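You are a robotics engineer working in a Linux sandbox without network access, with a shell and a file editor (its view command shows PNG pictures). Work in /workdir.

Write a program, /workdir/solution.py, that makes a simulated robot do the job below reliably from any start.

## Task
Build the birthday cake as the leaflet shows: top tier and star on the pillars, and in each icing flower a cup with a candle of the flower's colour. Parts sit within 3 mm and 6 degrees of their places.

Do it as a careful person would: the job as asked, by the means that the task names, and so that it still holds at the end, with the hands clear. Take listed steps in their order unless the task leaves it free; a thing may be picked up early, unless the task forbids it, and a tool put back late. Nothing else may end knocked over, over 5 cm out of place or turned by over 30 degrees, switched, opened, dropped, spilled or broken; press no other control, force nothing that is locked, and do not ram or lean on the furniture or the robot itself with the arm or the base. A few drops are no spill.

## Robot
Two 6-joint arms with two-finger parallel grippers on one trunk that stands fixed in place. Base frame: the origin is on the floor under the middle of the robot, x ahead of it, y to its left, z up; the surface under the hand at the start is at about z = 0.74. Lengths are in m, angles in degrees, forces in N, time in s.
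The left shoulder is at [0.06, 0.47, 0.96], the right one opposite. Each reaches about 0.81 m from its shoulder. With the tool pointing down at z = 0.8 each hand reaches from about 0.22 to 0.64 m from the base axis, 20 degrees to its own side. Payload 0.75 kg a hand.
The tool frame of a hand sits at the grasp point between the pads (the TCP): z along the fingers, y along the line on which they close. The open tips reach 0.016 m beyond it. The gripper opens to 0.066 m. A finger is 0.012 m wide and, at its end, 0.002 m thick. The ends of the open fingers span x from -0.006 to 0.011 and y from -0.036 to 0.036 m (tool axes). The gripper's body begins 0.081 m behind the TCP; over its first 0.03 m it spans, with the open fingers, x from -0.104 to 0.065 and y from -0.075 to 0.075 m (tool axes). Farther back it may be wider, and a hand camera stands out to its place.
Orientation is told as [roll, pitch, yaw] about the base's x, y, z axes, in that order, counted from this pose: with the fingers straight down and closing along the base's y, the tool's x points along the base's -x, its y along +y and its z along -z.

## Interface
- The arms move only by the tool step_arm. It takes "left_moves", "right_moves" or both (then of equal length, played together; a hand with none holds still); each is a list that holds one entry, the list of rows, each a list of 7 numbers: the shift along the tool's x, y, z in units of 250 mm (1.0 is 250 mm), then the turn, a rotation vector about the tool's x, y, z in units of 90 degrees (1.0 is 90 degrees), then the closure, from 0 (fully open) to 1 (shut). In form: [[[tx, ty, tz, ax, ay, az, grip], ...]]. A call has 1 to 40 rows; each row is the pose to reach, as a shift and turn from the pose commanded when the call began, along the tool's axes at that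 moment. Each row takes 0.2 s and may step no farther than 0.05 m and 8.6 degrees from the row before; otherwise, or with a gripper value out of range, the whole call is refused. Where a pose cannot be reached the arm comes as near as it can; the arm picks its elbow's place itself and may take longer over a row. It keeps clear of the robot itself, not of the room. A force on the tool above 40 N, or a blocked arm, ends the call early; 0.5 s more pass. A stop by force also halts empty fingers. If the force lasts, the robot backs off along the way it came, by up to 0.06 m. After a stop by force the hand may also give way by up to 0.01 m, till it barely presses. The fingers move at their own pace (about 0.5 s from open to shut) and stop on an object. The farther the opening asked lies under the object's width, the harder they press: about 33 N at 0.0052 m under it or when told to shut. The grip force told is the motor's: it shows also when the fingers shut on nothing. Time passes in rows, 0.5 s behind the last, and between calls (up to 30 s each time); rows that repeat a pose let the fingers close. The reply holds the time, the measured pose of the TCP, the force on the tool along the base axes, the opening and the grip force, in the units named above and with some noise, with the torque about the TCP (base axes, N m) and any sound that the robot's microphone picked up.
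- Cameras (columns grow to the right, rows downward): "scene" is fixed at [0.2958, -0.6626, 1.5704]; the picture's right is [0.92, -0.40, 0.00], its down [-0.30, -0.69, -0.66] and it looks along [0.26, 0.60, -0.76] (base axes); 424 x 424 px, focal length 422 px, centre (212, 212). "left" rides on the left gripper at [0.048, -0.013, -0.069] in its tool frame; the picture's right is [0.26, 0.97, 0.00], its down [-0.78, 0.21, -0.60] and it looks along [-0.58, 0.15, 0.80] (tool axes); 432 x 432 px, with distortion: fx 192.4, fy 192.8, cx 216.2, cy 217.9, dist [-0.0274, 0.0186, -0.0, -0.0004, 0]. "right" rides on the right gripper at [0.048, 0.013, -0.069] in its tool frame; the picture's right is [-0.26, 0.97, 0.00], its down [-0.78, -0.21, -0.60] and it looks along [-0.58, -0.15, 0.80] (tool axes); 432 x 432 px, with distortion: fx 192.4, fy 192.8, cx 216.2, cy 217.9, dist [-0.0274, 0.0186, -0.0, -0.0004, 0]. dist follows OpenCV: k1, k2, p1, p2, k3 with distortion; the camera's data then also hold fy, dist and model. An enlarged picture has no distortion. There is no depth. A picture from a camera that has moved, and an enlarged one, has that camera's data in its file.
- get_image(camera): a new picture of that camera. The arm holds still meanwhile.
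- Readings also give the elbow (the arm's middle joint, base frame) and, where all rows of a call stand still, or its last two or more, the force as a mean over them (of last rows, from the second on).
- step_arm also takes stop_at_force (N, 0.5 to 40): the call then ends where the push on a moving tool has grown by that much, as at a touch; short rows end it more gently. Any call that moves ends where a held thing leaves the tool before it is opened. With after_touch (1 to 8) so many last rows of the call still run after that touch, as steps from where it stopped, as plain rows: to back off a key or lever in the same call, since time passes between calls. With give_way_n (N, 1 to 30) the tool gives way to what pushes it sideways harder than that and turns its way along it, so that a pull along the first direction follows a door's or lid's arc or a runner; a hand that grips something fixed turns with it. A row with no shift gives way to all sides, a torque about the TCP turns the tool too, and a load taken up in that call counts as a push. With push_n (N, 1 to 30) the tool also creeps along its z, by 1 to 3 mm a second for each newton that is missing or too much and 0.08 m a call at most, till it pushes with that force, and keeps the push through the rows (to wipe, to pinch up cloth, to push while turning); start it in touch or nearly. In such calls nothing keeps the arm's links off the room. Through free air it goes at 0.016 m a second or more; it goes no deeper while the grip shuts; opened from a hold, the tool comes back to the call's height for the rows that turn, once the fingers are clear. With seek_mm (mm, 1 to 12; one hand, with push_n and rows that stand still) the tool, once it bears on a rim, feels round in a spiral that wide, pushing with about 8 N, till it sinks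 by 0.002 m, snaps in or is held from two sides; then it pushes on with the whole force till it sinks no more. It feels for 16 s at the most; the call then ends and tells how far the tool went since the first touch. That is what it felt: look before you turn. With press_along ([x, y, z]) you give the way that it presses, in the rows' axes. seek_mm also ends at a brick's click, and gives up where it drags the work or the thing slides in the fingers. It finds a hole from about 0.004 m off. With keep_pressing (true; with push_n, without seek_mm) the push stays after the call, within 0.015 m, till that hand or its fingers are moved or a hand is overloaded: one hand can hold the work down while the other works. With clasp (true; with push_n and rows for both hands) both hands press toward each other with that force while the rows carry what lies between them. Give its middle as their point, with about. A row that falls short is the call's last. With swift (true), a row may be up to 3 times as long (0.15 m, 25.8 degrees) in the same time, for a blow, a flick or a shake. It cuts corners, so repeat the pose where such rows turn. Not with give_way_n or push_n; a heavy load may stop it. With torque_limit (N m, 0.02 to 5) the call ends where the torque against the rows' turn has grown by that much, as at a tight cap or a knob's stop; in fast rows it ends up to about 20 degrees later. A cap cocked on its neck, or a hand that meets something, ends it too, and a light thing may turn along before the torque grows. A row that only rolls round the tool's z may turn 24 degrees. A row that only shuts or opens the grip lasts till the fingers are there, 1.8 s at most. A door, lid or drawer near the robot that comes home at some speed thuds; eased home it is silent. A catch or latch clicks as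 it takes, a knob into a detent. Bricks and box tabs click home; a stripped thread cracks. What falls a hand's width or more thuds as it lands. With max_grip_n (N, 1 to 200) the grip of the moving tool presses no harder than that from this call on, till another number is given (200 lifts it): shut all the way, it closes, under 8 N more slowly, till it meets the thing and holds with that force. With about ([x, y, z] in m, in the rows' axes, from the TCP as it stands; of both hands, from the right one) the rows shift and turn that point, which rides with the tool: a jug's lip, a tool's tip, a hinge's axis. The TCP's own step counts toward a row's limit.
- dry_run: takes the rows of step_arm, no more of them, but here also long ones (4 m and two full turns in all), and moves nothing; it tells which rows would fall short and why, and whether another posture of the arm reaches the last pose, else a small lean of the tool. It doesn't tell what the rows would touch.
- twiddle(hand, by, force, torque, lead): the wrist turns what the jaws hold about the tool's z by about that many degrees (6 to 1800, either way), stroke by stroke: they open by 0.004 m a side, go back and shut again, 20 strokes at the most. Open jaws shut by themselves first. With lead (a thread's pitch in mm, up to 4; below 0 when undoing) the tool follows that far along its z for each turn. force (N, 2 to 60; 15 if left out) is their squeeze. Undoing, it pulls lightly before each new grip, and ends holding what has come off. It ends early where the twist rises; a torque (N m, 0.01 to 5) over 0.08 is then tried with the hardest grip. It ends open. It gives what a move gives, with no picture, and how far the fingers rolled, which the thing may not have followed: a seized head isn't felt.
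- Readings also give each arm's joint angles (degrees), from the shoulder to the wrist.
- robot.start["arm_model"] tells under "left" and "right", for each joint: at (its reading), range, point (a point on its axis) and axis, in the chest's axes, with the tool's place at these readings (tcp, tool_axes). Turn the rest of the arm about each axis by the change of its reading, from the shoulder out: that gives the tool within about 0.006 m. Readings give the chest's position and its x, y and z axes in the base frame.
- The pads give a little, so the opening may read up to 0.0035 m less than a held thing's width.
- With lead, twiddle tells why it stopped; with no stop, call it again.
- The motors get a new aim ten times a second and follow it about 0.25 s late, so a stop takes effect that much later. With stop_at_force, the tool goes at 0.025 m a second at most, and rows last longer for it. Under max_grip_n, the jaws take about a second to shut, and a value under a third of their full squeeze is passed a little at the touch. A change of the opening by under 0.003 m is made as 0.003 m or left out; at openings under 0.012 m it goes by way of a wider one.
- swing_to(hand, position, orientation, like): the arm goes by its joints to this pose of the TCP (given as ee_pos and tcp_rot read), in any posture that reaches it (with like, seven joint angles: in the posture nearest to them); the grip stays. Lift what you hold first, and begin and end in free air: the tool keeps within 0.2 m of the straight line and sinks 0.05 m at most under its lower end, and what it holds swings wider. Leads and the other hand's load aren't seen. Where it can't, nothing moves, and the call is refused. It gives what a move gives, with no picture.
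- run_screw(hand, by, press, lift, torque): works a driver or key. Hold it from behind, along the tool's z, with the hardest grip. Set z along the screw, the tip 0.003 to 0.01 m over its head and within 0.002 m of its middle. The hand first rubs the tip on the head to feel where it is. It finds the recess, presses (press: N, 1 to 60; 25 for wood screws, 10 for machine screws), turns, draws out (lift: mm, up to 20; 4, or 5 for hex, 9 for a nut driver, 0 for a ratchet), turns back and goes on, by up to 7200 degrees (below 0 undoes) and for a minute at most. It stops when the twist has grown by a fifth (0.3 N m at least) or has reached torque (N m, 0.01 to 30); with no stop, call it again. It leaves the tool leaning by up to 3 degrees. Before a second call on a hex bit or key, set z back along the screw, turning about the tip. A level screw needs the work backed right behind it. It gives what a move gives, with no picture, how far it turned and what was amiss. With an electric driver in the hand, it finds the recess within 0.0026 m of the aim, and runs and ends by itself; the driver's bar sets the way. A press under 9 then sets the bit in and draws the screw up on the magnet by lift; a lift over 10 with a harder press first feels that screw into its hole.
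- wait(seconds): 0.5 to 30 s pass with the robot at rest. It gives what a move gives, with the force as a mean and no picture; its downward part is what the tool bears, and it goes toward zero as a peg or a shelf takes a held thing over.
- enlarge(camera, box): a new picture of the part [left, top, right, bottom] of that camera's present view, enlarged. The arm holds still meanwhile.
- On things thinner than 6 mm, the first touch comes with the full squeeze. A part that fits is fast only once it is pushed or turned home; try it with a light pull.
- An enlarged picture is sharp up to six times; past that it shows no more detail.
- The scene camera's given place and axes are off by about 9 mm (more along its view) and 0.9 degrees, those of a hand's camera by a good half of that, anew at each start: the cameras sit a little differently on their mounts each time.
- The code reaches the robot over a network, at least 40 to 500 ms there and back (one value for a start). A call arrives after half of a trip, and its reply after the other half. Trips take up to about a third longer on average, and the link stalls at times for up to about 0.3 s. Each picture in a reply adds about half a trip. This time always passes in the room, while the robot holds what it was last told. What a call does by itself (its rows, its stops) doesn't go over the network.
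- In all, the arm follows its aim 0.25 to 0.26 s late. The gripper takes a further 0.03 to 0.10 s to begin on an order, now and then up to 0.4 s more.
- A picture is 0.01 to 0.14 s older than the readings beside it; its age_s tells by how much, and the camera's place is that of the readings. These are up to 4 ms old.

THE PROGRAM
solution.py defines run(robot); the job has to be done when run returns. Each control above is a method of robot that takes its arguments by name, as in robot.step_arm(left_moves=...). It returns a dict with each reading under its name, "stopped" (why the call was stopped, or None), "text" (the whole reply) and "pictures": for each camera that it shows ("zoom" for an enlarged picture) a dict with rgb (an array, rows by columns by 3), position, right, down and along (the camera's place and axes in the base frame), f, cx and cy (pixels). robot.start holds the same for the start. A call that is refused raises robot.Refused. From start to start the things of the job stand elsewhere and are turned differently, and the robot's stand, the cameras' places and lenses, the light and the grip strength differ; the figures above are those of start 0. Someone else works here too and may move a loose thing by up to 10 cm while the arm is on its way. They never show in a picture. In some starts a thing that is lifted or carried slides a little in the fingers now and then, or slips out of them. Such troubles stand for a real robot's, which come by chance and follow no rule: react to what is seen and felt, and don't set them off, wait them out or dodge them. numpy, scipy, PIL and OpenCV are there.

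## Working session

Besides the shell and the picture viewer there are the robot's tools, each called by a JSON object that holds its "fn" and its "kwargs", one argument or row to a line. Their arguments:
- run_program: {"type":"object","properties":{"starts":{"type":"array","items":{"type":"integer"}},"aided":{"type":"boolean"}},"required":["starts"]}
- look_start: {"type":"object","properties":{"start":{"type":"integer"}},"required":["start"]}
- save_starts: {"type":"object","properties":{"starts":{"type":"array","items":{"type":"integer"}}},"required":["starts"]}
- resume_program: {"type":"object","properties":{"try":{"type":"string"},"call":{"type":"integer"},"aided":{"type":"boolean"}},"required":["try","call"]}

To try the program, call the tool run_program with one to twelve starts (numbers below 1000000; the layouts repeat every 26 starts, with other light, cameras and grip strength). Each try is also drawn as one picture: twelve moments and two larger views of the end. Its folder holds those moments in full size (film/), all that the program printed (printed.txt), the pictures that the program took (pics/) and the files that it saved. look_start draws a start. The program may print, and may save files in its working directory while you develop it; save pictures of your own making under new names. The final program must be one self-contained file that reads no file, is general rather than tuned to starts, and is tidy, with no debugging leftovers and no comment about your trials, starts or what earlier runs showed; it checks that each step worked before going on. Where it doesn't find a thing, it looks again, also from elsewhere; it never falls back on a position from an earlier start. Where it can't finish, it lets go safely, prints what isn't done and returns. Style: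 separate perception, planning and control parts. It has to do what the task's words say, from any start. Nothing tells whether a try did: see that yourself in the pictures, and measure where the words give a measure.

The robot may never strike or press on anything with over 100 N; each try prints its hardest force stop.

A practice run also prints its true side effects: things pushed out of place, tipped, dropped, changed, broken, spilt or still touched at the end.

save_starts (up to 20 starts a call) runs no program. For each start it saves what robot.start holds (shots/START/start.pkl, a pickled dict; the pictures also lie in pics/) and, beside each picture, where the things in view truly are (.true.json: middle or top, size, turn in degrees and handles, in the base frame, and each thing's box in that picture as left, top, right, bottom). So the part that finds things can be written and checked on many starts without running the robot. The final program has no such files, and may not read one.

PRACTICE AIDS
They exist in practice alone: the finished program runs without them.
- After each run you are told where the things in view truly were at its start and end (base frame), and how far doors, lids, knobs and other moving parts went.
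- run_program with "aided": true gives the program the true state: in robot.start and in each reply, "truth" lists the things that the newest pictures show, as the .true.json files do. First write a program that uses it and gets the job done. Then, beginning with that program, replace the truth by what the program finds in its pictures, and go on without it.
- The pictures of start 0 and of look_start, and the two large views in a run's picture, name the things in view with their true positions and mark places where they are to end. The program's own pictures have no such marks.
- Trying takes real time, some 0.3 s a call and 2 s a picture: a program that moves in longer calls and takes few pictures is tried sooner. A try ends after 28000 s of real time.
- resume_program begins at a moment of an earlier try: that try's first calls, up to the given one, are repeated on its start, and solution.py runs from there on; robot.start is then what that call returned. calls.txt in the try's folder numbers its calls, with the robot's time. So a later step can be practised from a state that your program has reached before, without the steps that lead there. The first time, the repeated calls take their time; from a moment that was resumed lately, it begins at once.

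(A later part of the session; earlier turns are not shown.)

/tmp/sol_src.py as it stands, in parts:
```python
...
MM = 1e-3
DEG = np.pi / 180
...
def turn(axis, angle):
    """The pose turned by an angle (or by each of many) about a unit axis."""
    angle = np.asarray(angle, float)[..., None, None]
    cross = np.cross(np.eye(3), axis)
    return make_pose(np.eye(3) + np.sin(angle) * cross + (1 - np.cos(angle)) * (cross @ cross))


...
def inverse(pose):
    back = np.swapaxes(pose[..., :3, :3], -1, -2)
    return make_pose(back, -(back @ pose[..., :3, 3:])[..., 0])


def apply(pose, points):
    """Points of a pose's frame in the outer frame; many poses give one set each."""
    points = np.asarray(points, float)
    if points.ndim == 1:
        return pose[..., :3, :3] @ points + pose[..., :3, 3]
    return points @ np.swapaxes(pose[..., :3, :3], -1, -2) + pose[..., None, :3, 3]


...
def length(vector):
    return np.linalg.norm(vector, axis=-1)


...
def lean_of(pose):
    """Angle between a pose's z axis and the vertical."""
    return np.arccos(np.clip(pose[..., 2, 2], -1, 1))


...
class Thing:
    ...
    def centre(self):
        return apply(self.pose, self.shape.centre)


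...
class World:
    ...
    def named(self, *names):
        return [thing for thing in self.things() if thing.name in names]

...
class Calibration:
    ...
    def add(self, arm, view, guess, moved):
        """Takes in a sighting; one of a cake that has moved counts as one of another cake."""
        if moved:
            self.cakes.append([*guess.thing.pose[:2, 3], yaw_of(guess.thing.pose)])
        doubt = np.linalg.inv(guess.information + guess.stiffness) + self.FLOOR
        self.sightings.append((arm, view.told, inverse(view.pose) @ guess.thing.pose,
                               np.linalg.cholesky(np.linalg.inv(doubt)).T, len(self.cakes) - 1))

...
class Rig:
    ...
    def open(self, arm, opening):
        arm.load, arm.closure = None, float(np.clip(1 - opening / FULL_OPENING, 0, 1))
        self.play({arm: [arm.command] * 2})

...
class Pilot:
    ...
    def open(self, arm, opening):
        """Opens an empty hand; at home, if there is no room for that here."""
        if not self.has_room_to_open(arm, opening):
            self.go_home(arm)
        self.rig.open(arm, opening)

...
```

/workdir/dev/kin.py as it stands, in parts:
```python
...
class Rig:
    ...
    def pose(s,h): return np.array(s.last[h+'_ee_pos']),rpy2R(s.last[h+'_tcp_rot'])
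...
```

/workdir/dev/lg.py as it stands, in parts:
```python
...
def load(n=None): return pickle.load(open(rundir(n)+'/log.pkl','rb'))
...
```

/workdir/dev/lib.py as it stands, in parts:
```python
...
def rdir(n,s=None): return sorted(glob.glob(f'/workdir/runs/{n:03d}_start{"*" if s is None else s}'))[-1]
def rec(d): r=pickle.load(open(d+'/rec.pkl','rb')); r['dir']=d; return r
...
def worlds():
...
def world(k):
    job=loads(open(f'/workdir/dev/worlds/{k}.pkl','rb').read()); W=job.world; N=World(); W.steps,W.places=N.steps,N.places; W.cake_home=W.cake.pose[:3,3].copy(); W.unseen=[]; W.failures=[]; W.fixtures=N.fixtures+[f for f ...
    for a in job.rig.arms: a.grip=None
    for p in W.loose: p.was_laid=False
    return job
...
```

```bash
cd /workdir/dev; cat lib.py; cat > t69.py <<'E'
from lib import *
run,start,name=sys.argv[1:4]
r=rec(rdir(int(run),start))
last={}
for i,l in enumerate([dict(reply=r['start'])]+r['log']):
    p=l.get('reply',{})
    for t in p.get('truth',[]) or []:
        if name in t['name']:
            key=t['name']+str(t.get('id',''))
            c=np.array(t['centre'])
            if not any(length(c-o)<.0015 for o in last.get(key,[])):
                print(i,t['name'],np.round(c,4),t.get('tilt'),t.get('yaw'))
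                last.setdefault(key,[]).append(c)
E
python3 t69.py 040 56 cup | head -40;  python3 t69.py 040 56 board | head
```

```text
import glob,sys,types,numpy as np,cv2,pickle,time
np.set_printoptions(precision=4,suppress=True,linewidth=200)
def source(): return ''.join(open(f).read() for f in sorted(glob.glob('/workdir/src/[a-z]_*.py')))
S=types.ModuleType('sol'); sys.modules['sol']=S
open('/tmp/sol_src.py','w').write(source())
exec(compile(source(),'/tmp/sol_src.py','exec'),S.__dict__)
globals().update({k:v for k,v in S.__dict__.items() if not k.startswith('__')})
from lg import load,picof,sheet,plot,rundir
def campose(p): return make_pose(Rotation.from_matrix(np.array([p['right'],p['down'],p['along']]).T).as_matrix(),p['position'])
def overlay(view,things,scenery=(),k=2,col=(0,255,0)):
    im=cv2.resize(view.rgb,None,fx=k,fy=k,interpolation=cv2.INTER_CUBIC)
    for t in things:
        for u in visible_edges(t,view,scenery)[1]: cv2.circle(im,tuple(np.rint(((u+.5)*k-.5)*16).astype(int).tolist()),14,col,-1,cv2.LINE_AA,4)
    return im
exec(compile(open('/workdir/dev/shim.py').read(),'shim','exec'),S.__dict__); loads=S.loads; dumps=S.dumps
def rdir(n,s=None): return sorted(glob.glob(f'/workdir/runs/{n:03d}_start{"*" if s is None else s}'))[-1]
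def rec(d): r=pickle.load(open(d+'/rec.pkl','rb')); r['dir']=d; return r
import functools,os
@functools.lru_cache(None)
def _files(d): return sorted((f for f in glob.glob(d+'/pics/*.png') if not os.path.basename(f).startswith('000_')),key=lambda f:int(os.path.basename(f).split('_')[0]))
def png(d,n,cam=None): return np.ascontiguousarray(cv2.imread(_files(d)[n-1] if n else f'{d}/pics/000_{cam}.png')[...,::-1])
def marks(r,tag): return [loads(b) for n,t,b in r['marks'] if t==tag]
def revive(v,d,n):
    if hasattr(v,'middle'):
        p=dict(rgb=png(d,n),f=v.focal[0],fy=v.focal[1],cx=v.middle[0]+.5,cy=v.middle[1]+.5,dist=v.distortion if v.distortion.any() else None)
        return View(p,v.pose,v.station,v.occluders)
def alltruth(r):
    out=[]
    for l in [r['start']]+[l.get('reply',{}) for l in r['log']]:
        for t in l.get('truth',[]) or []:
            if not any(o['name']==t['name'] and np.linalg.norm(np.subtract(o['centre'],t['centre']))<.004 for o in out): out.append(t)
    return out
def truthframe(job,T):
    c=[t for t in T if 'iced' in t['name']][0]; P=job.world.cake.pose; yaw=yaw_of(P)+wrap(c['yaw']*DEG-yaw_of(P),np.pi)
    return P@inverse(planar(*c['centre'][:2],CAKE_TOP,yaw))
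def surveys():
    for d in [rdir(11)]+sorted(glob.glob('/workdir/runs/012_*')):
        r=rec(d); job=marks(r,'calibrated')[0]; M=marks(r,'survey')
        yield r,job,[revive(v,d,n-1) for v,z,n in M],[revive(z,d,n) for v,z,n in M]
def unslim(v,d):
    v.rgb=png(d,v.n); v.smooth=cv2.GaussianBlur(v.rgb.astype(np.float32),(0,0),0.9); return v
def bright(im,g=.7): return ((im/255.)**g*255).astype(np.uint8)
def worlds():
    out={}
    for d in sorted(glob.glob('/workdir/runs/0*')):
        if int(os.path.basename(d)[:3])>=17 and os.path.exists(d+'/rec.pkl'):
            f=f'/workdir/dev/worlds/{int(d.split("start")[1])%26}.pkl'
            if not os.path.exists(f):
                M=[b for n,t,b in rec(d)['marks'] if t=='surveyed']
                if M and len(loads(M[0]).world.loose)==19: open(f,'wb').write(M[0])
    return sorted(int(os.path.basename(f)[:-4]) for f in glob.glob('/workdir/dev/worlds/*.pkl'))
def world(k):
    job=loads(open(f'/workdir/dev/worlds/{k}.pkl','rb').read()); W=job.world; N=World(); W.steps,W.places=N.steps,N.places; W.cake_home=W.cake.pose[:3,3].copy(); W.unseen=[]; W.failures=[]; W.fixtures=N.fixtures+[f for f in W.fixtures if f.name not in('stand','shoulders')]; W.lost=[]
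    for a in job.rig.arms: a.grip=None
    for p in W.loose: p.was_laid=False
    return job
def topview(W,arms=(),size=520,lo=(.12,-.2),span=.8):
    im=np.full((size,size,3),235,np.uint8); k=size/span
    for t in sorted(W.things()+[t for a in arms for t in arm_things(a)[:3]],key=lambda t:t.centre[2]-(t.name in('board',))):
        if t.name in('shoulders','stand'): continue
        col=dict(board=(240,190,200),cake=(170,220,200),leaflet=(200,200,200),stand=(90,90,90),cup=(0,0,0) if t.pose[2,2]<.5 and t.pose[2,2]>-.5 else (200,0,0) if t.pose[2,2]<0 else (0,150,0),palm=(120,120,160)).get(t.name,(60,60,200))
        P=apply(t.pose,t.shape.corners)[:,:2]; px=np.c_[size-(P[:,1]-lo[1])*k,size-(P[:,0]-lo[0])*k]
        cv2.fillConvexPoly(im,cv2.convexHull((px*16).astype(np.int32)),col,cv2.LINE_AA,4)
    return im
0 candle cup [0.346 0.255 0.755] 180 -125.0
0 candle cup [0.378 0.044 0.747] 86 135.0
0 candle cup [0.713 0.262 0.747] 86 -25.0
0 candle cup [0.509 0.33  0.747] 86 20.0
472 candle cup [0.373 0.044 0.747] 88 135.0
473 candle cup [0.371 0.044 0.747] 88 135.0
530 candle cup [0.371 0.046 0.747] 86 142.0
551 candle cup [0.37  0.048 0.747] 82 141.0
552 candle cup [0.371 0.046 0.749] 83 141.0
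553 candle cup [0.373 0.046 0.756] 83 141.0
554 candle cup [0.371 0.045 0.761] 83 141.0
555 candle cup [0.37  0.047 0.764] 83 141.0
556 candle cup [0.371 0.046 0.781] 83 140.0
558 candle cup [0.372 0.044 0.782] 83 140.0
559 candle cup [0.428 0.037 1.027] 47 5.0
572 candle cup [0.428 0.038 1.029] 47 5.0
575 candle cup [0.429 0.04  1.029] 47 5.0
580 candle cup [ 0.526 -0.188  0.855] 0 -159.0
581 candle cup [ 0.525 -0.189  0.854] 0 -159.0
584 candle cup [ 0.527 -0.186  0.85 ] 1 -159.0
585 candle cup [ 0.528 -0.187  0.845] 1 -159.0
588 candle cup [ 0.53  -0.187  0.845] 1 -159.0
593 candle cup [ 0.531 -0.186  0.844] 1 -159.0
594 candle cup [ 0.53  -0.187  0.843] 1 -159.0
595 candle cup [ 0.529 -0.187  0.84 ] 1 -159.0
597 candle cup [ 0.529 -0.187  0.834] 1 -159.0
598 candle cup [ 0.528 -0.187  0.829] 1 -159.0
599 candle cup [ 0.528 -0.187  0.823] 1 -159.0
600 candle cup [ 0.528 -0.187  0.821] 1 -159.0
604 candle cup [ 0.529 -0.186  0.82 ] 1 -159.0
621 candle cup [0.511 0.326 0.746] 73 3.0
622 candle cup [0.51  0.327 0.747] 73 4.0
623 candle cup [0.51  0.326 0.75 ] 72 3.0
624 candle cup [0.511 0.327 0.754] 73 3.0
625 candle cup [0.513 0.326 0.758] 73 3.0
626 candle cup [0.512 0.326 0.764] 72 3.0
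627 candle cup [0.511 0.327 0.781] 73 3.0
628 candle cup [0.512 0.327 0.783] 73 3.0
631 candle cup [0.514 0.327 0.784] 72 4.0
632 candle cup [ 0.417 -0.02   1.028] 16 -55.0Exception ignored on flushing sys.stdout:
BrokenPipeError: [Errno 32] Broken pipe
```

```bash
cd /workdir/dev; cat show.py; python3 show.py 040:56 c400-425 2 500
```

```text
from lib import *
# show.py run [start] first count [cols size]
a=sys.argv[1].split(':'); d=rdir(int(a[0]),a[1] if len(a)>1 else None); r=rec(d); M=[(n,loads(b)) for n,t,b in r['marks'] if t=='view']
sel=[i for s in sys.argv[2].split(',') for i in (range(*map(int,s.split('-'))) if '-' in s else [int(s)])] if sys.argv[2][0]!='c' else [i for i,(n,_) in enumerate(M) if int(sys.argv[2][1:].split('-')[0])<=n<=int(sys.argv[2].split('-')[-1].lstrip('c'))]
ims=[];lab=[]
F=_f=sorted(glob.glob(d+'/pics/*.png'))
for i in sel:
    if i>=len(M): break
    n,(tag,v,things)=M[i]; unslim(v,d); v.rgb=bright(v.rgb,.8)
    ims.append(overlay(v,[t for t in things if t.name in KINDS or t.name=='cake'],things)); lab.append(f'{i} call {n} {tag}')
sheet(ims,'/workdir/pics/o.png',int(sys.argv[3]) if len(sys.argv)>3 else 3,int(sys.argv[4]) if len(sys.argv)>4 else 500,lab)
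```

View /workdir/pics/o.png

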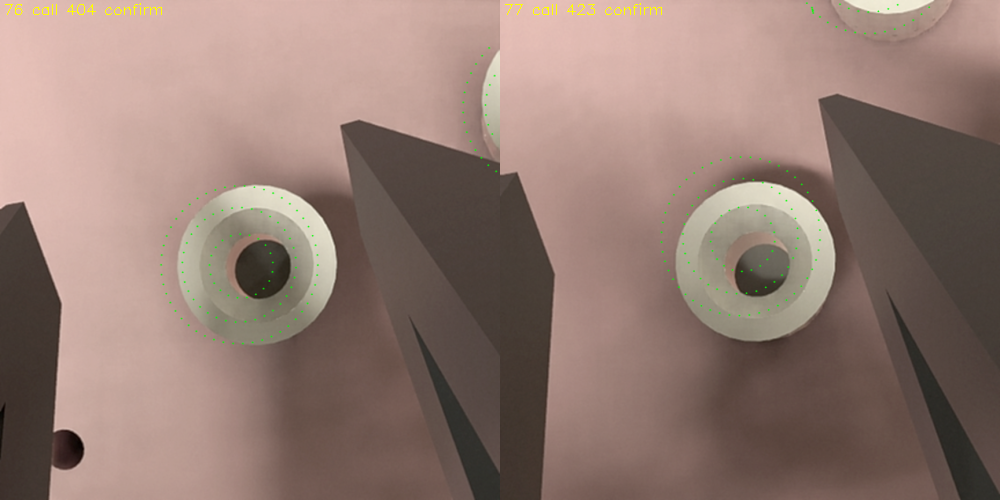

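```bash
cd /workdir/dev; python3 - <<'E'
from lib import *
r=rec(rdir(40,56))
for t in r['start']['truth']: print(t['name'],t['centre'],t.get('tilt'),t.get('yaw'),t.get('size'))
seen=set()
for l in r['log']:
    for t in l.get('reply',{}).get('truth',[]) or []:
        seen.add(t['name'])
print(seen)
E
ls ../runs/040_start56; ls ../runs | grep -E "start(4|30|56)$"; ls ../shots | tr '\n' ' '
```

```text
iced birthday cake [0.587, -0.216, 0.781] 0 94.0 [0.21, 0.21, 0.082]
spiked pillar [0.453, -0.406, 0.789] 0 -91.0 [0.02, 0.02, 0.093]
spiked pillar [0.513, -0.407, 0.789] 0 -91.0 [0.02, 0.02, 0.093]
spiked pillar [0.452, -0.461, 0.789] 0 -91.0 [0.02, 0.02, 0.093]
spiked pillar [0.512, -0.462, 0.789] 0 -91.0 [0.02, 0.02, 0.093]
separator plate [0.627, -0.438, 0.774] 0 -91.0 [0.098, 0.098, 0.029]
small top tier [0.507, -0.539, 0.784] 0 -91.0 [0.058, 0.058, 0.048]
gold star topper [0.657, -0.538, 0.774] 0 -91.0 [0.038, 0.005, 0.062]
candle cup [0.346, 0.255, 0.755] 180 -125.0 [0.016, 0.016, 0.03]
pink striped candle [0.58, 0.215, 0.773] 0 -90.0 [0.006, 0.006, 0.06]
candle cup [0.378, 0.044, 0.747] 86 135.0 [0.016, 0.016, 0.03]
blue striped candle [0.645, 0.15, 0.773] 0 -90.0 [0.006, 0.006, 0.06]
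candle cup [0.713, 0.262, 0.747] 86 -25.0 [0.016, 0.016, 0.03]
yellow striped candle [0.58, 0.085, 0.773] 0 -90.0 [0.006, 0.006, 0.06]
candle cup [0.509, 0.33, 0.747] 86 20.0 [0.016, 0.016, 0.03]
pink striped candle [0.645, 0.085, 0.773] 0 -90.0 [0.006, 0.006, 0.06]
{'iced birthday cake', 'separator plate', 'gold star topper', 'yellow striped candle', 'blue striped candle', 'candle cup', 'pink striped candle', 'spiked pillar', 'small top tier'}
calls.txt
film
film.png
full.txt
pics
printed.txt
rec.pkl
solution.py
012_start4
017_start30
040_start56
0 1 10 11 12 13 14 15 16 17 18 19 2 20 21 22 23 24 25 3 4 5 6 7 8 9 
```

```bash
cd /workdir/dev; python3 - <<'E'
from lib import *
import json
for s in range(26):
    T=[]
    for f in glob.glob(f'/workdir/shots/{s}/pics/*.true.json'):
        j=json.load(open(f)); j=j if isinstance(j,list) else j.get('things',j)
        for t in j:
            if not any(o['name']==t['name'] and length(np.subtract(o['centre'],t['centre']))<.002 for o in T): T.append(t)
    print(s,[(t['centre'],t.get('tilt')) for t in T if 'cup' in t['name']])
E
grep -n "Job\|cup" ../runs/040_start56/full.txt | sed -n 1,20p | cut -c1-200; cat ../runs/040_start56/printed.txt | head -30
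```

```text
0 [([0.376, 0.154, 0.747], 88), ([0.605, 0.09, 0.755], 180), ([0.631, 0.363, 0.759], 6), ([0.425, 0.39, 0.747], 86)]
1 [([0.361, 0.169, 0.747], 86), ([0.419, 0.209, 0.747], 86), ([0.54, 0.159, 0.747], 88), ([0.338, 0.345, 0.747], 85), ([0.33, 0.391, 0.747], 86)]
2 [([0.528, 0.133, 0.747], 86), ([0.392, 0.369, 0.747], 86), ([0.412, 0.128, 0.747], 86), ([0.287, 0.195, 0.747], 86)]
3 [([0.285, 0.338, 0.747], 88), ([0.345, 0.3, 0.759], 0), ([0.655, 0.241, 0.747], 86), ([0.49, 0.165, 0.747], 86), ([0.381, 0.469, 0.755], 180)]
4 [([0.346, 0.255, 0.755], 180), ([0.378, 0.044, 0.747], 86), ([0.712, 0.262, 0.747], 86), ([0.509, 0.33, 0.747], 86)]
5 [([0.615, 0.409, 0.747], 86), ([0.221, 0.505, 0.747], 86), ([0.356, 0.472, 0.747], 88), ([0.553, 0.308, 0.747], 86)]
6 [([0.592, 0.126, 0.747], 86), ([0.279, 0.135, 0.747], 86), ([0.278, 0.188, 0.747], 86), ([0.441, 0.027, 0.755], 180)]
7 [([0.456, 0.37, 0.747], 86), ([0.39, 0.128, 0.747], 86), ([0.386, 0.338, 0.747], 88), ([0.705, 0.183, 0.747], 86)]
8 [([0.395, 0.25, 0.759], 0), ([0.664, 0.276, 0.747], 88), ([0.324, 0.157, 0.747], 86), ([0.478, 0.117, 0.747], 86)]
9 [([0.436, 0.124, 0.747], 86), ([0.413, 0.139, 0.755], 180), ([0.407, 0.289, 0.755], 180), ([0.56, 0.25, 0.759], 0), ([0.391, 0.282, 0.747], 85)]
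10 [([0.257, 0.233, 0.747], 86), ([0.602, 0.176, 0.747], 88), ([0.291, 0.135, 0.747], 86), ([0.625, 0.148, 0.747], 88)]
11 [([0.274, 0.17, 0.747], 86), ([0.283, 0.269, 0.747], 88), ([0.286, 0.207, 0.747], 88), ([0.483, 0.369, 0.747], 86)]
12 [([0.721, 0.393, 0.747], 86), ([0.537, 0.416, 0.747], 86), ([0.341, 0.397, 0.755], 180), ([0.357, 0.21, 0.755], 180)]
13 [([0.514, 0.083, 0.755], 180), ([0.401, 0.37, 0.747], 88), ([0.395, 0.098, 0.747], 86), ([0.46, 0.315, 0.759], 0)]
14 [([0.607, 0.246, 0.747], 85), ([0.271, 0.128, 0.747], 86), ([0.251, 0.192, 0.755], 180), ([0.357, 0.029, 0.755], 180), ([0.396, 0.083, 0.747], 86)]
15 [([0.407, 0.107, 0.747], 88), ([0.345, 0.25, 0.759], 0), ([0.617, 0.199, 0.747], 86), ([0.601, 0.372, 0.747], 86)]
16 [([0.562, 0.017, 0.747], 88), ([0.244, 0.173, 0.755], 180), ([0.609, 0.286, 0.747], 86), ([0.339, 0.358, 0.747], 86)]
17 [([0.51, 0.084, 0.759], 0), ([0.445, 0.15, 0.759], 0), ([0.384, 0.132, 0.747], 88), ([0.35, 0.255, 0.755], 180)]
18 [([0.658, 0.361, 0.747], 85), ([0.281, 0.307, 0.747], 86), ([0.595, 0.293, 0.747], 86), ([0.604, 0.268, 0.747], 86)]
19 [([0.244, 0.091, 0.747], 86), ([0.518, 0.083, 0.747], 88), ([0.59, 0.265, 0.755], 180), ([0.425, 0.019, 0.747], 86), ([0.581, 0.144, 0.747], 86)]
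20 [([0.707, 0.239, 0.747], 86), ([0.453, 0.447, 0.747], 85), ([0.612, 0.448, 0.747], 86), ([0.379, 0.238, 0.747], 86)]
21 [([0.237, 0.399, 0.747], 88), ([0.43, 0.433, 0.747], 86), ([0.446, 0.131, 0.747], 86), ([0.236, 0.183, 0.747], 86)]
22 [([0.299, 0.282, 0.755], 180), ([0.323, 0.216, 0.747], 86), ([0.328, 0.432, 0.747], 86), ([0.332, 0.365, 0.747], 86)]
23 [([0.685, 0.367, 0.747], 86), ([0.437, 0.407, 0.747], 86), ([0.366, 0.263, 0.747], 86), ([0.479, 0.282, 0.76], 0)]
24 [([0.604, 0.173, 0.747], 86), ([0.287, 0.151, 0.747], 86), ([0.324, 0.372, 0.747], 88), ([0.345, 0.185, 0.759], 0)]
25 [([0.28, 0.223, 0.747], 86), ([0.345, 0.25, 0.759], 0), ([0.602, 0.285, 0.747], 86), ([0.41, 0.315, 0.759], 0), ([0.595, 0.152, 0.747], 88)]
18:f: [0.87/313] 154 examined cup 0.94 504.0 332.0 747.5; None True
19:f: [0.93/307] 159 examined cup 0.91 376.0 52.0 747.5; None True
20:f: [0.93/313] 164 examined cup 0.90 704.0 264.0 747.5; None True
21:f: [0.87/243] 170 examined cup 0.86 338.0 262.0 747.5; None True
22:f: [0.91/267] 175 examined cup 0.61 506.0 92.0 767.5; None True
23:f: [0.92/250] 180 examined cup 0.57 470.0 96.0 767.5; None True
68:@397 397 TRANSFER right cup 470.8 95.3 759.6; cup 589.9 -275.9 821.5; 0.26 0
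70:d: 0.1 -0.4 9.1; 0 d: -0.4 -0.7 3.0; 0 d: -0.5 0.4 0.5; 0 410 gripped cup -0.2 0.5 0.3 / 0.2 -0.2 0.1; 0.0137
71:u: -0.3 -0.5 -0.2; 1.86 u: -0.2 -1.1 -0.5; 4.61 u: -0.1 -2.1 -0.4; 7.52 u: -0.1 -2.1 -0.5; 8.18 Setback: a cup sticks in its hole.
72:417 SETBACK a cup sticks in its hole
73:@417 417 TRANSFER right cup 473.4 95.1 759.7; cup 589.9 -275.9 821.5; 0.29 0
75:d: 0.6 0.1 10.9; 0 d: -0.4 -0.2 3.3; 0 d: 0.1 0.1 1.2; 0 d: 0.4 -0.0 0.8; 0.70 d: 0.5 -0.2 1.0; 1.74 d: 0.2 -0.2 0.1; 1.56 433 gripped cup 0.3 -0.2 -0.0 / 0.1 -0.1 -0.1; 0.0144
76:u: -0.2 -0.3 0.1; 2.06 u: -0.5 -1.0 0.1; 3.79 u: -0.6 -1.1 0.1; 9.07 Setback: a cup sticks in its hole.
77:439 SETBACK a cup sticks in its hole
78:@439 439 TRANSFER right cup 471.5 92.9 759.5; cup 589.9 -275.9 821.5; 0.29 0
80:d: 0.4 0.8 8.1; 0 d: 0.4 0.2 4.1; 0 d: 0.0 -0.2 1.6; 0 d: -0.9 -1.3 -2.8; 0 450 gripped cup -1.3 -1.0 -2.8 / 0.6 -0.3 -0.1; 0.0141
81:u: -1.4 -1.0 0.2; 0.53 u: -0.7 -2.5 0.1; 2.67 u: -3.8 1.4 1.6; 6.05 u: -3.3 1.9 1.2; 8.52 Setback: a cup sticks in its hole.
82:457 SETBACK a cup sticks in its hole
83:@457 457 TRANSFER right cup 504.9 91.5 756.8; cup 589.9 -275.9 821.5; 0.56 0
85:d: -0.4 -0.7 8.6; 0 d: -1.8 -1.6 3.2; 0 d: -2.2 -1.9 1.5; 0 d: -2.3 -1.9 1.3; 1.26 d: -2.3 -1.9 1.1; 2.28 d: -0.6 -2.0 -0.8; 0.97 471 gripped cup -1.0 -2.0 -1.6 / 0.3 -0.7 -0.8; 0.0129
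# setbacks 46 undone ['cup', 'yellow candle']

calls 1413 pics 253 sim 1963 real 1838 in calls 1199
```

{"fn": "look_start", "kwargs": {
  "start": 56
}}

```text
t: 0.0
left_ee_pos: [0.3282, 0.1322, 0.9848]
left_tcp_rot: [0.6, 0.5, -0.1]
left_force: [-0.2, 0.2, 0.0]
left_moment: [0.06, 0.02, 0.0]
left_opening: 0.0661
left_gripper_force: 0.1
left_joint angles: [51.5, 15.6, 0.0, 83.7, 0.1, 81.5, 51.4]
left_elbow: [0.146, 0.362, 1.2332]
right_ee_pos: [0.3165, -0.1595, 1.0891]
right_tcp_rot: [-0.5, 0.4, 0.0]
right_force: [0.4, 0.1, -0.2]
right_moment: [0.0, 0.0, 0.05]
right_opening: 0.0661
right_gripper_force: 0.0
right_joint angles: [50.5, 9.5, 0.0, 72.4, 0.0, 98.8, 50.4]
right_elbow: [0.1291, -0.3871, 1.2459]
chest position: [-0.0, 0.0, 0.9598]
chest axes: [[1.0, -0.0002, 0.0], [0.0002, 1.0, 0.0], [0.0, 0.0, 1.0]]
pictures: runs/041_start56/pics/000_scene.png, runs/041_start56/pics/000_right.png, runs/041_start56/pics/000_left.png
```

View /workdir/runs/041_start56/pics/000_scene.png

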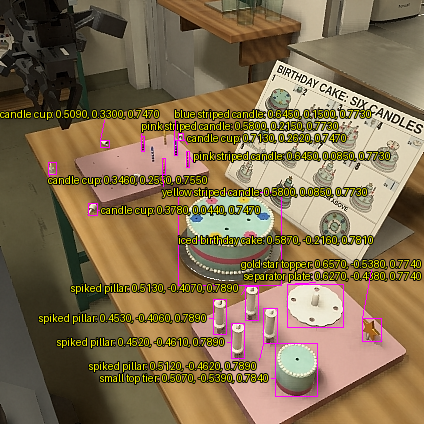

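```bash
cd /workdir/dev; cat ../src/b_*.py
```

```text
# ======================================================================================
# Models of the things (dimensions are written in millimetres)
# ======================================================================================

TABLE_Z, BOARD_TOP, CAKE_TOP = 0.74, 0.76, 0.822
FOIL_RADIUS, FOIL_TOP = 0.105, 0.752
FLOWER_COLOURS = ("pink", "blue", "yellow") * 2
FLOWERS = apply(turn(Z, np.arange(6) * 60 * DEG), 66 * MM * X)
PILLAR_HOLES = np.array([[26, 26, 0], [-26, 26, 0], [-26, -26, 0], [26, -26, 0]]) * MM


class Section:
    """Signed distance to a plane polygon, from a table."""

    def __init__(self, polygon):
        self.cell = max(0.1 * MM, np.ptp(polygon, axis=0).max() / 700)
        self.low, self.high = polygon.min(0) - 15 * MM, polygon.max(0) + 15 * MM
        mask = np.zeros(((self.high - self.low) / self.cell).astype(int)[::-1] + 2, np.uint8)
        cv2.fillPoly(mask, [np.rint((polygon - self.low) / self.cell).astype(np.int32)], 1)
        outside, inside = (cv2.distanceTransform(m, cv2.DIST_L2, 5) for m in (1 - mask, mask))
        self.table = (outside - np.maximum(inside - 1, 0)) * self.cell

    def __call__(self, a, b):
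        a_in, b_in = np.clip(a, self.low[0], self.high[0]), np.clip(b, self.low[1], self.high[1])
        cells = [((v - low) / self.cell + 0.5).astype(int) for v, low in zip((a_in, b_in), self.low)]
        return self.table[cells[1], cells[0]] + np.hypot(a - a_in, b - b_in)


def sampled(curve, spacing):
    """Evenly spaced points of a polyline, with its direction at each."""
    run = np.r_[0, np.cumsum(length(np.diff(curve, axis=0)))]
    count = max(1, int(round(run[-1] / spacing)))
    at = (np.arange(count) + 0.5) * run[-1] / count
    piece = np.searchsorted(run, at) - 1
    along = unit(curve[piece + 1] - curve[piece])
    return curve[piece] + along * (at - run[piece])[:, None], along


def circle(radius, centre=(0.0, 0.0, 0.0)):
    return apply(turn(Z, np.linspace(0, 2 * np.pi, 73)), radius * X) + centre


def rosette(lobes, distance, radius, phase=0.0):
    """Closed outline of a ring of overlapping discs."""
    angle = np.linspace(0, 2 * np.pi, lobes * 12 + 1)
    off = wrap(angle, 2 * np.pi / lobes)
    reach = distance * np.cos(off) + np.sqrt(radius ** 2 - (distance * np.sin(off)) ** 2)
    return apply(turn(Z, angle + phase), X) * reach[:, None]


class Lathe:
    """A solid of revolution about z. Profile rows: radius, height, and 1 where an edge shows."""

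    def __init__(self, profile):
        self.profile = np.array(profile, float)[:, :2] * MM
        self.curves = [circle(r, z * Z) for (r, z), row in zip(self.profile, profile) if row[2]]
        self.section = Section(np.vstack([self.profile, self.profile[::-1] * [-1, 1]]))
        self.corners = np.vstack([circle(r, z * Z)[::3] for r, z in self.profile])

    def distance(self, points):
        return self.section(np.hypot(points[..., 0], points[..., 1]), points[..., 2])

    def outlines(self, eye):
        """The lines along which the curved faces turn away from an eye."""
        lines = []
        for (r0, z0), (r1, z1) in zip(self.profile, self.profile[1:]):
            if z1 - z0 > 1.5 * MM:
                cosine = (r0 + (r1 - r0) * (eye[2] - z0) / (z1 - z0)) / (length(eye[:2]) + 1e-9)
                if abs(cosine) < 0.9:
                    for angle in bearing(eye) + np.arccos(cosine) * np.array([-1, 1]):
                        out = np.array([np.cos(angle), np.sin(angle), 0])
                        lines.append(np.array([r0 * out + z0 * Z, r1 * out + z1 * Z]))
        return lines


class Prism:
    """A polygon in the xy plane of a frame, drawn out along its z from low to high."""

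    def __init__(self, polygon, low, high, frame=np.eye(4)):
        polygon, self.low, self.high = np.array(polygon, float) * MM, low * MM, high * MM
        self.section, self.inward = Section(polygon), inverse(frame)
        ring = np.c_[np.vstack([polygon, polygon[:1]]), np.zeros(len(polygon) + 1)]
        faces = [apply(frame, ring + z * Z) for z in (self.low, self.high)]
        self.curves = faces + ([np.array(p) for p in zip(*faces)][1:] if len(polygon) < 12 else [])
        self.corners = np.vstack(faces)

    def distance(self, points):
        p = apply(self.inward, points)
        across = self.section(p[..., 0], p[..., 1])
        along = np.maximum(self.low - p[..., 2], p[..., 2] - self.high)
        return (np.hypot(np.maximum(across, 0), np.maximum(along, 0))
                + np.minimum(np.maximum(across, along), 0))

    def outlines(self, eye):
        return []


class Shape:
    """Solids that make up a thing, and the curves that show on it as edges in a picture."""

    def __init__(self, solids, spacing, marks=(), marks_only=False):
        self.solids, self.spacing, self.marks_only = solids, spacing * MM, marks_only
        curves = list(marks) + [c for s in solids for c in s.curves if not marks_only]
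        self.fixed_edges = [sampled(c, self.spacing) for c in curves]
        self.corners = np.vstack([s.corners for s in solids])
        self.centre = (self.corners.min(0) + self.corners.max(0)) / 2
        self.radius = length(self.corners - self.centre).max()

    def distance(self, points):
        return np.min([s.distance(points) for s in self.solids], axis=0)

    def core(self):
        """Balls that fill the shape along its z axis: their centres and radii."""
        low, high = self.corners[:, 2].min(), self.corners[:, 2].max()
        centres = np.outer(np.linspace(low, high, int((high - low) / 0.008) + 2), Z)
        return centres, np.maximum(-self.distance(centres), 0)

    def edges(self, eye):
        """Points on the edges and their directions, for an eye given in the shape's frame."""
        lines = [] if self.marks_only else [l for s in self.solids for l in s.outlines(eye)]
        edges = self.fixed_edges + [sampled(l, self.spacing / 1.5) for l in lines]
        return np.vstack([e[0] for e in edges]), np.vstack([e[1] for e in edges])


UPRIGHT = turn(X, np.pi / 2)    # a prism's polygon in the xz plane

# A part's origin is the point of its axis that comes to lie on the surface that bears it.
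CAKE = Shape(
    [Lathe([(0, -82, 0), (105, -82, 0), (105, -70, 0), (92, -70, 0), (92, -35, 0), (87, -33, 0),
            (87, 4, 0), (81, 4, 0), (79, 0, 0), (0, 0, 0)])], 2.0,
    [rosette(6, 7.4 * MM, 5.5 * MM) + f for f in FLOWERS] + [circle(2.3 * MM, f) for f in FLOWERS]
    + [circle(4.2 * MM, h) for h in PILLAR_HOLES], marks_only=True)
ICING = Shape([Lathe([(0, -82, 0), (96, -82, 0), (96, -33, 0), (91, -31, 0), (91, 6, 0), (0, 6, 0)])], 2.0)
PILLAR = Shape([Lathe([
    (0, -36, 0), (1.5, -36, 0), (3.8, -30, 0), (3.8, 0, 0), (10, 0, 1), (10, 3, 1), (7, 6, 1), (7, 44, 0),
    (9, 47, 0), (9, 50, 1), (3.5, 50, 1), (3.5, 54, 0), (2, 57, 1), (0, 57, 0)])], 1.5)
CUP = Shape([Lathe([
    (0, -15.6, 0), (0.7, -15.4, 1), (2, -12, 0), (2, 0, 0), (6, 0, 1), (7, 1, 0), (7, 12, 0), (8, 14.5, 0),
    (8, 15, 1), (5.8, 15, 1), (3.3, 12.5, 1), (3.3, 3, 0), (0, 3, 0)])], 1.0)
CANDLE = Shape([Lathe([
    (0, 0, 0), (3, 0, 1), (3, 56, 0), (1, 60, 1), (0.4, 60, 0), (0.4, 65, 0), (0, 65, 0)])], 1.2)
PLATE = Shape(
    [Prism(rosette(16, 34.5, 14.5)[:-1, :2], 0, 3.5),
     Lathe([(0, 3.5, 0), (6, 3.5, 1), (6, 24.5, 0), (3.5, 28.5, 1), (0, 28.5, 0)])], 2.0,
    [circle(4.5 * MM, h + 3.5 * MM * Z) for h in PILLAR_HOLES])
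TIER = Shape([Lathe([
    (0, 0, 0), (29, 0, 0), (29.3, 2.2, 1), (29.3, 12, 1), (29, 12, 0), (29, 46, 1), (28.3, 46, 0), (28.6, 47.2, 0),
    (28, 48.5, 0), (26.3, 49.2, 0), (24.6, 48.5, 0), (24, 47.2, 0), (24.3, 46, 0), (2.3, 46, 1), (2.3, 30, 0),
    (0, 30, 0)])], 2.0)
STAR = Shape(
    [Prism([(r * np.sin(k * np.pi / 5), 27 + r * np.cos(k * np.pi / 5))
            for k, r in enumerate([19.7, 8.6] * 5)], -2.5, 2.5, UPRIGHT),
     Lathe([(0, -15, 0), (1, -15, 0), (2, -11, 0), (2, 19, 0), (0, 19, 0)])], 1.2)
BOARD = Shape([Prism([(-110, -140), (110, -140), (110, 140), (-110, 140)], -20, 0)], 5.0)
LEAFLET = Shape([Prism([(-96.5, 0), (96.5, 0), (0, 265)], -210, 210, UPRIGHT)], 8.0)


class Finger:
    """A tapered finger in the tool frame, with its pad in the plane y = 0 and its back at +y."""

    HEIGHTS = np.array([-71, -45, -30, -20, 0, 16]) * MM
    X_LOW = np.array([-23, -27, -20, -15.5, -6.5, 0]) * MM
    X_HIGH = np.array([23, 29, 21, 18.5, 12.5, 8.5]) * MM
    THICKNESS = np.array([32, 28, 22, 17.5, 8, 2]) * MM
    curves = ()

    def __init__(self):
        heights = np.r_[16:-9:-3, -13:-72:-5] * MM
        self.corners = np.vstack([self.section(z) for z in heights])

    def section(self, z):
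        """Points round the finger at a height."""
        low, high, thickness = self.limits(z)
        faces = [[x, y, z] for x in np.linspace(low, high, 4 if z > -0.02 else 7) for y in (0, thickness)]
        flanks = [[x, y, z] for x in (low, high) for y in np.linspace(0, thickness, int(thickness / 0.008) + 2)[1:-1]]
        return np.array(faces + flanks)

    def limits(self, z):
        return [np.interp(z, self.HEIGHTS, v) for v in (self.X_LOW, self.X_HIGH, self.THICKNESS)]

    def distance(self, points):
        x, y, z = np.moveaxis(points, -1, 0)
        low, high, thickness = self.limits(z)
        bevel = 0.45 * (x - self.X_HIGH[-1]) - 0.9 * y
        return np.max([low - x, x - high, -y, y - thickness, bevel,
                       z - self.HEIGHTS[-1], self.HEIGHTS[0] - z], axis=0)


class Box:
    curves = ()

    def __init__(self, *spans):
        self.low, self.high = np.array(spans, float).T * MM
        rulers = [np.linspace(a, b, min(12, int((b - a) / 0.016) + 2)) for a, b in zip(self.low, self.high)]
        points = np.stack(combinations(*rulers), -1)
        self.corners = points[self.distance(points) > -1e-6]

    def distance(self, points):
        beyond = np.maximum(self.low - points, points - self.high)
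        return length(np.maximum(beyond, 0)) + np.minimum(beyond.max(-1), 0)


FINGER = Shape([Finger()], 1.0)
PALM = Shape([Box((-23, 23), (-76, 76), (-97, -71)), Box((23, 66), (-26, 26), (-93, -66)),
              Box((-40, 13), (-62, 62), (-132, -97)), Box((-105, -50), (-32, 32), (-137, -95)),
              Box((-38, 38), (-38, 38), (-230, -132))], 1.0)
LINK = Shape([Box((-45, 45), (-45, 45), (-30, 330))], 1.0)
STAND = Shape([Box((-300, 171), (-640, 640), (770, 833))]
              + [Box((-10, 192), span, (831, 853)) for span in ((380, 560), (-560, -380))]
              + [Box((-10, 130), span, (838, 1000)) for span in ((400, 540), (-540, -400))], 1.0)
TABLE = Shape([Box((100, 1500), (-1200, 1200), (440, 740))], 1.0)
LOW_THINGS = Shape([Box((170, 1200), (-800, 800), (700, 860))], 1.0)    # room for all but the leaflet
BACKDROP = Shape([Box((130, 730), (-800, 800), (700, 1030))], 1.0)      # for that, behind the cake
MIRROR = np.diag([1.0, -1.0, 1.0, 1.0])


class Thing:
    """Something in the room: a shape at a pose."""

    def __init__(self, name, shape, pose):
        self.name, self.shape, self.pose = name, shape, pose

    @property
    def centre(self):
        return apply(self.pose, self.shape.centre)


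ROBOT_BODY = Thing("stand", STAND, np.eye(4))


def clearance(things, points, limit=0.03):
    """Distance from each point to the nearest of the things, up to a limit; negative inside."""
    flat = points.reshape(-1, 3)
    nearest = np.full(len(flat), limit)
    low, high = flat.min(0, initial=np.inf) - limit, flat.max(0, initial=-np.inf) + limit
    for thing in things:
        centre, radius = thing.centre, thing.shape.radius
        if (centre + radius < low).any() or (centre - radius > high).any():
            continue
        near = np.flatnonzero(np.abs(flat[:, 2] - centre[2]) < radius + limit)
        near = near[np.abs(flat[near, 1] - centre[1]) < radius + limit]
        near = near[np.abs(flat[near, 0] - centre[0]) < radius + limit]
        if len(near):
            local = apply(np.linalg.inv(thing.pose), flat[near])
            nearest[near] = np.minimum(nearest[near], thing.shape.distance(local))
    return nearest.reshape(points.shape[:-1])


def resting(height, lean=0):
    """A part's pose over the point of a surface on which it rests."""
    return shift(height * MM * Z) @ turn(Y, lean * DEG)


FULL_OPENING = 0.066
PAD_X = 4 * MM    # the middle of the pads, beside the TCP
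PADS = np.array([PAD_X, 0, 10 * MM])
SIDES = np.arange(0, 360, 10) * DEG


def finger_poses(tool, opening):
    return [tool @ side @ shift(Y * opening / 2) for side in (np.eye(4), MIRROR)]


class Grip:
    """A way to hold a part: tool poses in its frame, and the widths shut on it and open round it."""

    def __init__(self, shape, poses, width, opening, cost=0.0, sides=SIDES):
        self.shape, self.poses, self.cost, self.sides = shape, poses, cost, sides
        self.width, self.opening = width * MM, opening * MM

    def is_met_at(self, opening, leeway=0.0):
        """Whether shut fingers at an opening hold the part; the pads give a little."""
        least = max(self.width * (1 - leeway) - 4 * MM, 0.7 * MM)
        return least < opening < self.width * (1 + leeway) + 0.7 * MM

    def grasps(self):
        """The poses at which the pads close on the part (rows), from each of its sides (columns)."""
        fits = np.ones(len(self.poses), bool)
        for fingers in finger_poses(self.poses, self.width + 0.9 * MM):
            fits &= self.shape.distance(apply(fingers, FINGER.corners)).min(-1) > 0
            fits &= FINGER.distance(apply(np.linalg.inv(fingers), self.shape.corners)).min(-1) > 0
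        return turn(Z, self.sides) @ self.poses[fits, None]


def across(*holds):
    """Tool poses that close across a part's axis; a hold is a height on it and a reach along the fingers."""
    attitudes = tool_attitude(0.0, np.arange(-180, 180, 5) * DEG)
    return np.concatenate([shift(height * MM * Z) @ attitudes @ shift(-PAD_X * X - reach * MM * Z)
                           for height, reach in holds])


def endwise(height, off_axis):
    """Tool poses that close along a part's axis, at a height and some way off the axis."""
    swing, spin = combinations(np.arange(-60, 61, 15) * DEG, [np.pi / 2, -np.pi / 2])
    return (shift(MM * (height * Z + off_axis * X)) @ tool_attitude(np.pi + swing, np.pi / 2, spin)
            @ shift(-PAD_X * X - 13 * MM * Z))


class Kind:
    """A sort of part: its shape and look, how it is held, and how it rests."""

    def __init__(self, shape, depth, look, in_hole, stances, grips, other_grips=(), symmetry=0, squeeze=200):
        self.shape, self.look, self.squeeze = shape, look, squeeze    # look: a colour, and points of it
        self.depth = depth * MM                                       # how far it is in when it sits
        self.rise = self.depth + 0.02                                 # how high the hand comes and goes
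        self.middle = shape.corners[:, 2].max() / 2 * Z               # of what shows when it sits
        self.tip = shape.corners[:, 2].min() * Z                      # what goes in first
        self.in_hole, self.stances = in_hole, stances                 # in a board's hole; on a surface
        self.grips = [Grip(shape, *grip) for grip in grips]
        self.other_grips = [Grip(shape, *grip) for grip in other_grips]    # only to lay it elsewhere
        self.symmetry = symmetry                                      # equal turns; 0 for a round part
        self.rolls = shape in (PILLAR, CANDLE)                        # far, once it is laid down

    @property
    def watched(self):
        """Points over the seated part's pose that a second camera should see while it is put in."""
        if self.in_hole is None:
            return np.array([self.shape.centre + (self.rise + 0.3 * self.shape.radius) * Z])
        return on_axis(5, 15, 30) + self.depth * Z + self.tip


def on_axis(*heights):
    return np.outer(heights, Z) * MM


KINDS = {
    "pillar": Kind(
        PILLAR, 36, ("white speck", on_axis(3, 25, 47, 50)), resting(19), [resting(10, 91)],
        [(across((22, 9), (30, 9)), 14, 26)], [(across((-14, 12)), 7.6, 16, 0.5), (across((42, 13)), 14, 26, 0.3)]),
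    "cup": Kind(
        CUP, 15, ("white speck", on_axis(3, 8, 13)), resting(0), [resting(7, 86), resting(15, 180)],
        [(across((8, 12), (9, 13.5)), 16, 24)],
        [(across((-8, 12), (-8, 13.5)), 4, 12, 0.4), (endwise(7.5, 5.5), 15, 23, 0.5),
         (endwise(7.5, 7.5), 15, 23, 1.0), (endwise(7.5, 9), 15, 23, 2.0)]),
    "plate": Kind(
        PLATE, 7, ("white", circle(43 * MM, 4 * MM * Z)[:-1:6]), None, [resting(0)],
        [(across((16, 9)), 12, 20)], symmetry=4),
    "tier": Kind(
        TIER, 25, ("mint", circle(20 * MM, 46 * MM * Z)[:-1:9]), None, [resting(0), resting(29.3, 90)],
        [(across((30, 4)), 58, 66)], squeeze=4),
    "star": Kind(
        STAR, 15, ("gold speck", on_axis(22, 27, 33)), resting(-2), [shift(2.5 * MM * Z) @ UPRIGHT],
        [(across((27, 8)), 5, 13, 0.0, SIDES[::18]),
         (turn(Z, np.pi / 2) @ across((33, 10), (33, 14.5)), 37.5, 46, 0.6, SIDES[::18])], symmetry=2),
    "candle": Kind(
        CANDLE, 12, ("{} speck", on_axis(22, 29, 36, 44, 53)), resting(-17), [resting(3, 90)],
        [(across((38, 9), (46, 9)), 6, 14), (across((32, 11), (50, 14)), 6, 14, 0.4)],
        [(across((24, 13), (51, 13)), 6, 14)]),
}


class Part(Thing):
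    def __init__(self, name, pose, colour=None):
        super().__init__(name, KINDS[name].shape, pose)
        self.kind, self.colour, self.was_laid = KINDS[name], colour, False
        self.snags = 0    # how often it would not come out of its hole


class Place:
    """Where a part belongs, in the cake's frame, and the place of the part that takes it up."""

    def __init__(self, name, position, colour=None, support=None):
        self.name, self.kind, self.colour, self.support = name, KINDS[name], colour, support
        self.local, self.part, self.given_up = shift(position), None, False

    def takes(self, other):
        """Whether a part, or the part of another place, is of the sort that belongs here."""
        return (other.name, other.colour) == (self.name, self.colour)

    def __str__(self):
        return f"{self.colour} {self.name}" if self.colour else self.name


class World:
    """What is known of the table: the cake with its places, the fixtures and the loose parts."""

    def __init__(self):
        self.cake, self.cake_home = Thing("cake", CAKE, None), None
        self.table = Thing("table", TABLE, np.eye(4))
        self.fixtures = [ROBOT_BODY]
        self.loose, self.lost = [], []
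        self.failures = []    # tool poses at which some work has failed
        self.unseen = []      # room that may hold unknown things
        cups = [Place("cup", flower) for flower in FLOWERS]
        plate = Place("plate", 50 * MM * Z)
        tier = Place("tier", 53.5 * MM * Z, support=plate)
        candles = [Place("candle", flower + 3 * MM * Z, colour, cup)
                   for flower, colour, cup in zip(FLOWERS, FLOWER_COLOURS, cups)]
        self.steps = [    # the leaflet's steps, in its order
            [Place("pillar", hole) for hole in PILLAR_HOLES], cups, [plate], [tier],
            [Place("star", 99.5 * MM * Z, support=tier)], candles[0::3], candles[1::3], candles[2::3]]
        self.places = [place for step in self.steps for place in step]

    def move_cake(self, pose):
        for part in self.seated():
            part.pose = pose @ inverse(self.cake.pose) @ part.pose
        self.cake.pose = pose

    def seat(self, place):
        """Where a part belongs now: over the axis of the part that takes it up, if there is one."""
        pose = self.cake.pose @ place.local
        if place.support and place.support.part:
            mouth = place.local[2, 3] - place.support.local[2, 3] + place.kind.depth
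            pose[:2, 3] = apply(place.support.part.pose, mouth * Z)[:2]
        return pose

    def is_seat(self, place, pose, reach=2.5 * MM):
        """Whether a pose of a place's part is within what the task allows, with a margin."""
        symmetry = place.kind.symmetry
        off = difference(pose, self.seat(place))[:3]
        twisted = wrap(yaw_of(pose) - yaw_of(self.cake.pose), 2 * np.pi / symmetry) if symmetry else 0.0
        LOG('sits', off / MM, float(lean_of(pose) / DEG), float(twisted / DEG))
        return length(off) < reach and max(lean_of(pose), abs(twisted)) < 5.5 * DEG

    def vacate(self, place):
        """Empties a place; a part that its part bore counts as lost."""
        for above in self.places:
            if above.support is place and above.part:
                self.lost.append(above.part)
                self.vacate(above)
        place.part = None

    def give_up(self, place):
        """Leaves a place empty for good, and those that rest on it."""
        place.given_up = True
        for above in self.places:
            if above.support is place or (place.name, above.name) == ("pillar", "plate"):
                self.give_up(above)

    def open_places(self):
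        """The places to be filled in the first step that has any."""
        return first_answer([place for place in step if not (place.part or place.given_up)]
                            for step in self.steps) or []

    def around(self, without=(), cake=None):
        """Everything that may be in the way, with the cake and its parts at another pose if given."""
        change = np.eye(4) if cake is None else cake @ inverse(self.cake.pose)
        moved = [self.cake] + self.seated() if cake is not None else []
        return [Thing(thing.name, thing.shape, change @ thing.pose) if thing in moved else thing
                for thing in [self.table] + self.things() if thing not in without]

    def seated(self):
        return [place.part for place in self.places if place.part]

    def named(self, *names):
        return [thing for thing in self.things() if thing.name in names]

    def parts_for(self, place):
        """The loose parts that belong in a place, but for those that are stuck fast."""
        return [part for part in self.loose if place.takes(part) and part.snags < 3]

    def missing(self, place):
        """How many of the parts that belong in places like this one are not known."""
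        empty = [other for other in self.places if not other.part]
        return sum(map(place.takes, empty)) - sum(map(place.takes, self.loose))

    def things(self):
        cake = [] if self.cake.pose is None else [self.cake]
        return self.fixtures + cake + self.seated() + self.loose
```

```bash
cd /workdir/dev; cat > t70.py <<'E'
from lib import *
print(worlds())
for k in worlds():
    W=world(k).world
    B=[b for b in W.named('board') if b.centre[1]>W.cake.centre[1]]
    if not B: print(k,'no board'); continue
    B=B[0]; 
    c=np.mean([apply(inverse(B.pose),p.pose[:3,3]) for p in W.loose if p.name=='candle'],0)
    P=B.pose if c[1]>0 else B.pose@turn(Z,np.pi)
    if k<2: print([np.round(apply(inverse(P),p.pose[:3,3])/MM).tolist() for p in W.loose if p.name=='candle'])
    print(k,[ (np.round(apply(inverse(P),p.pose[:3,3])/MM,1).tolist(),round(float(lean_of(p.pose)/DEG))) for p in W.loose if p.name=='cup' and p.pose[2,2]>.7])
E
python3 t70.py; ls x*.py; ls ../runs | tr '\n' ' '
```

```text
[0, 1, 2, 3, 4, 5, 6, 7, 8, 9, 10, 11, 12, 13, 14, 15, 16, 17, 18, 19, 20, 21, 22, 23, 24, 25]
[[-65.0, 35.0, -17.0], [65.0, 100.0, -17.0], [0.0, 35.0, -17.0], [0.0, 100.0, -17.0], [-65.0, 100.0, -17.0], [65.0, 35.0, -17.0]]
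0 [([-113.4, 86.5, -0.8], 6)]
[[65.0, 100.0, -18.0], [-65.0, 35.0, -17.0], [-1.0, 35.0, -19.0], [-1.0, 100.0, -17.0], [-65.0, 101.0, -18.0], [65.0, 35.0, -17.0]]
1 []
2 []
3 [([0.1, -99.5, 0.7], 0)]
4 [([66.7, -32.4, -3.2], 2), ([63.8, -69.0, -1.4], 0)]
5 []
6 []
7 [([65.8, -34.6, -1.0], 0)]
8 [([0.4, -99.6, -0.9], 0)]
9 [([-0.2, -33.8, -1.0], 1)]
10 []
11 []
12 []
13 [([-65.1, -35.0, -0.5], 0)]
14 []
15 [([0.0, -99.7, -0.8], 0), ([72.5, -143.2, -0.9], 5)]
16 [([0.9, -33.7, -0.7], 0)]
17 [([65.7, -35.1, -1.1], 0), ([0.3, -99.9, -0.9], 0)]
18 []
19 []
20 []
21 []
22 []
23 [([2.9, -54.4, -0.9], 0)]
24 [([64.8, -100.2, -0.5], 0)]
25 [([-65.0, -34.7, -0.7], 0), ([0.3, -99.8, -0.5], 0)]
x0.py
x1.py
x10.py
x11.py
x12.py
x2.py
x3.py
x4.py
x5.py
x6.py
x7.py
x8.py
x9.py
xr.py
003_start0 004_start2 005_start2 006_start5 007_start2 008_start2 009_start2 010_start17 010_start2 011_start18 012_start1 012_start14 012_start23 012_start4 012_start7 013_start18 014_start18 015_start18 016_start18 017_start26 017_start27 017_start28 017_start29 017_start30 017_start31 018_start27 018_start29 018_start32 018_start33 018_start34 018_start35 018_start36 018_start37 018_start38 018_start39 018_start40 019_start27 020_start27 021_start27 022_start27 023_start27 024_start27 025_start55 026_start55 027_start31 028_start31 029_start31 030_start41 030_start42 030_start43 030_start44 030_start45 030_start53 030_start54 030_start57 031_start0 032_start0 033_start46 033_start47 033_start48 033_start49 033_start50 033_start51 033_start59 033_start61 033_start70 033_start71 033_start79 033_start83 034_start49 035_start49 036_start49 037_start49 038_start49 039_start48 040_start105 040_start52 040_start56 040_start58 040_start60 040_start62 040_start72 040_start74 040_start76 040_start85 040_start87 040_start96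 041_start56 
```

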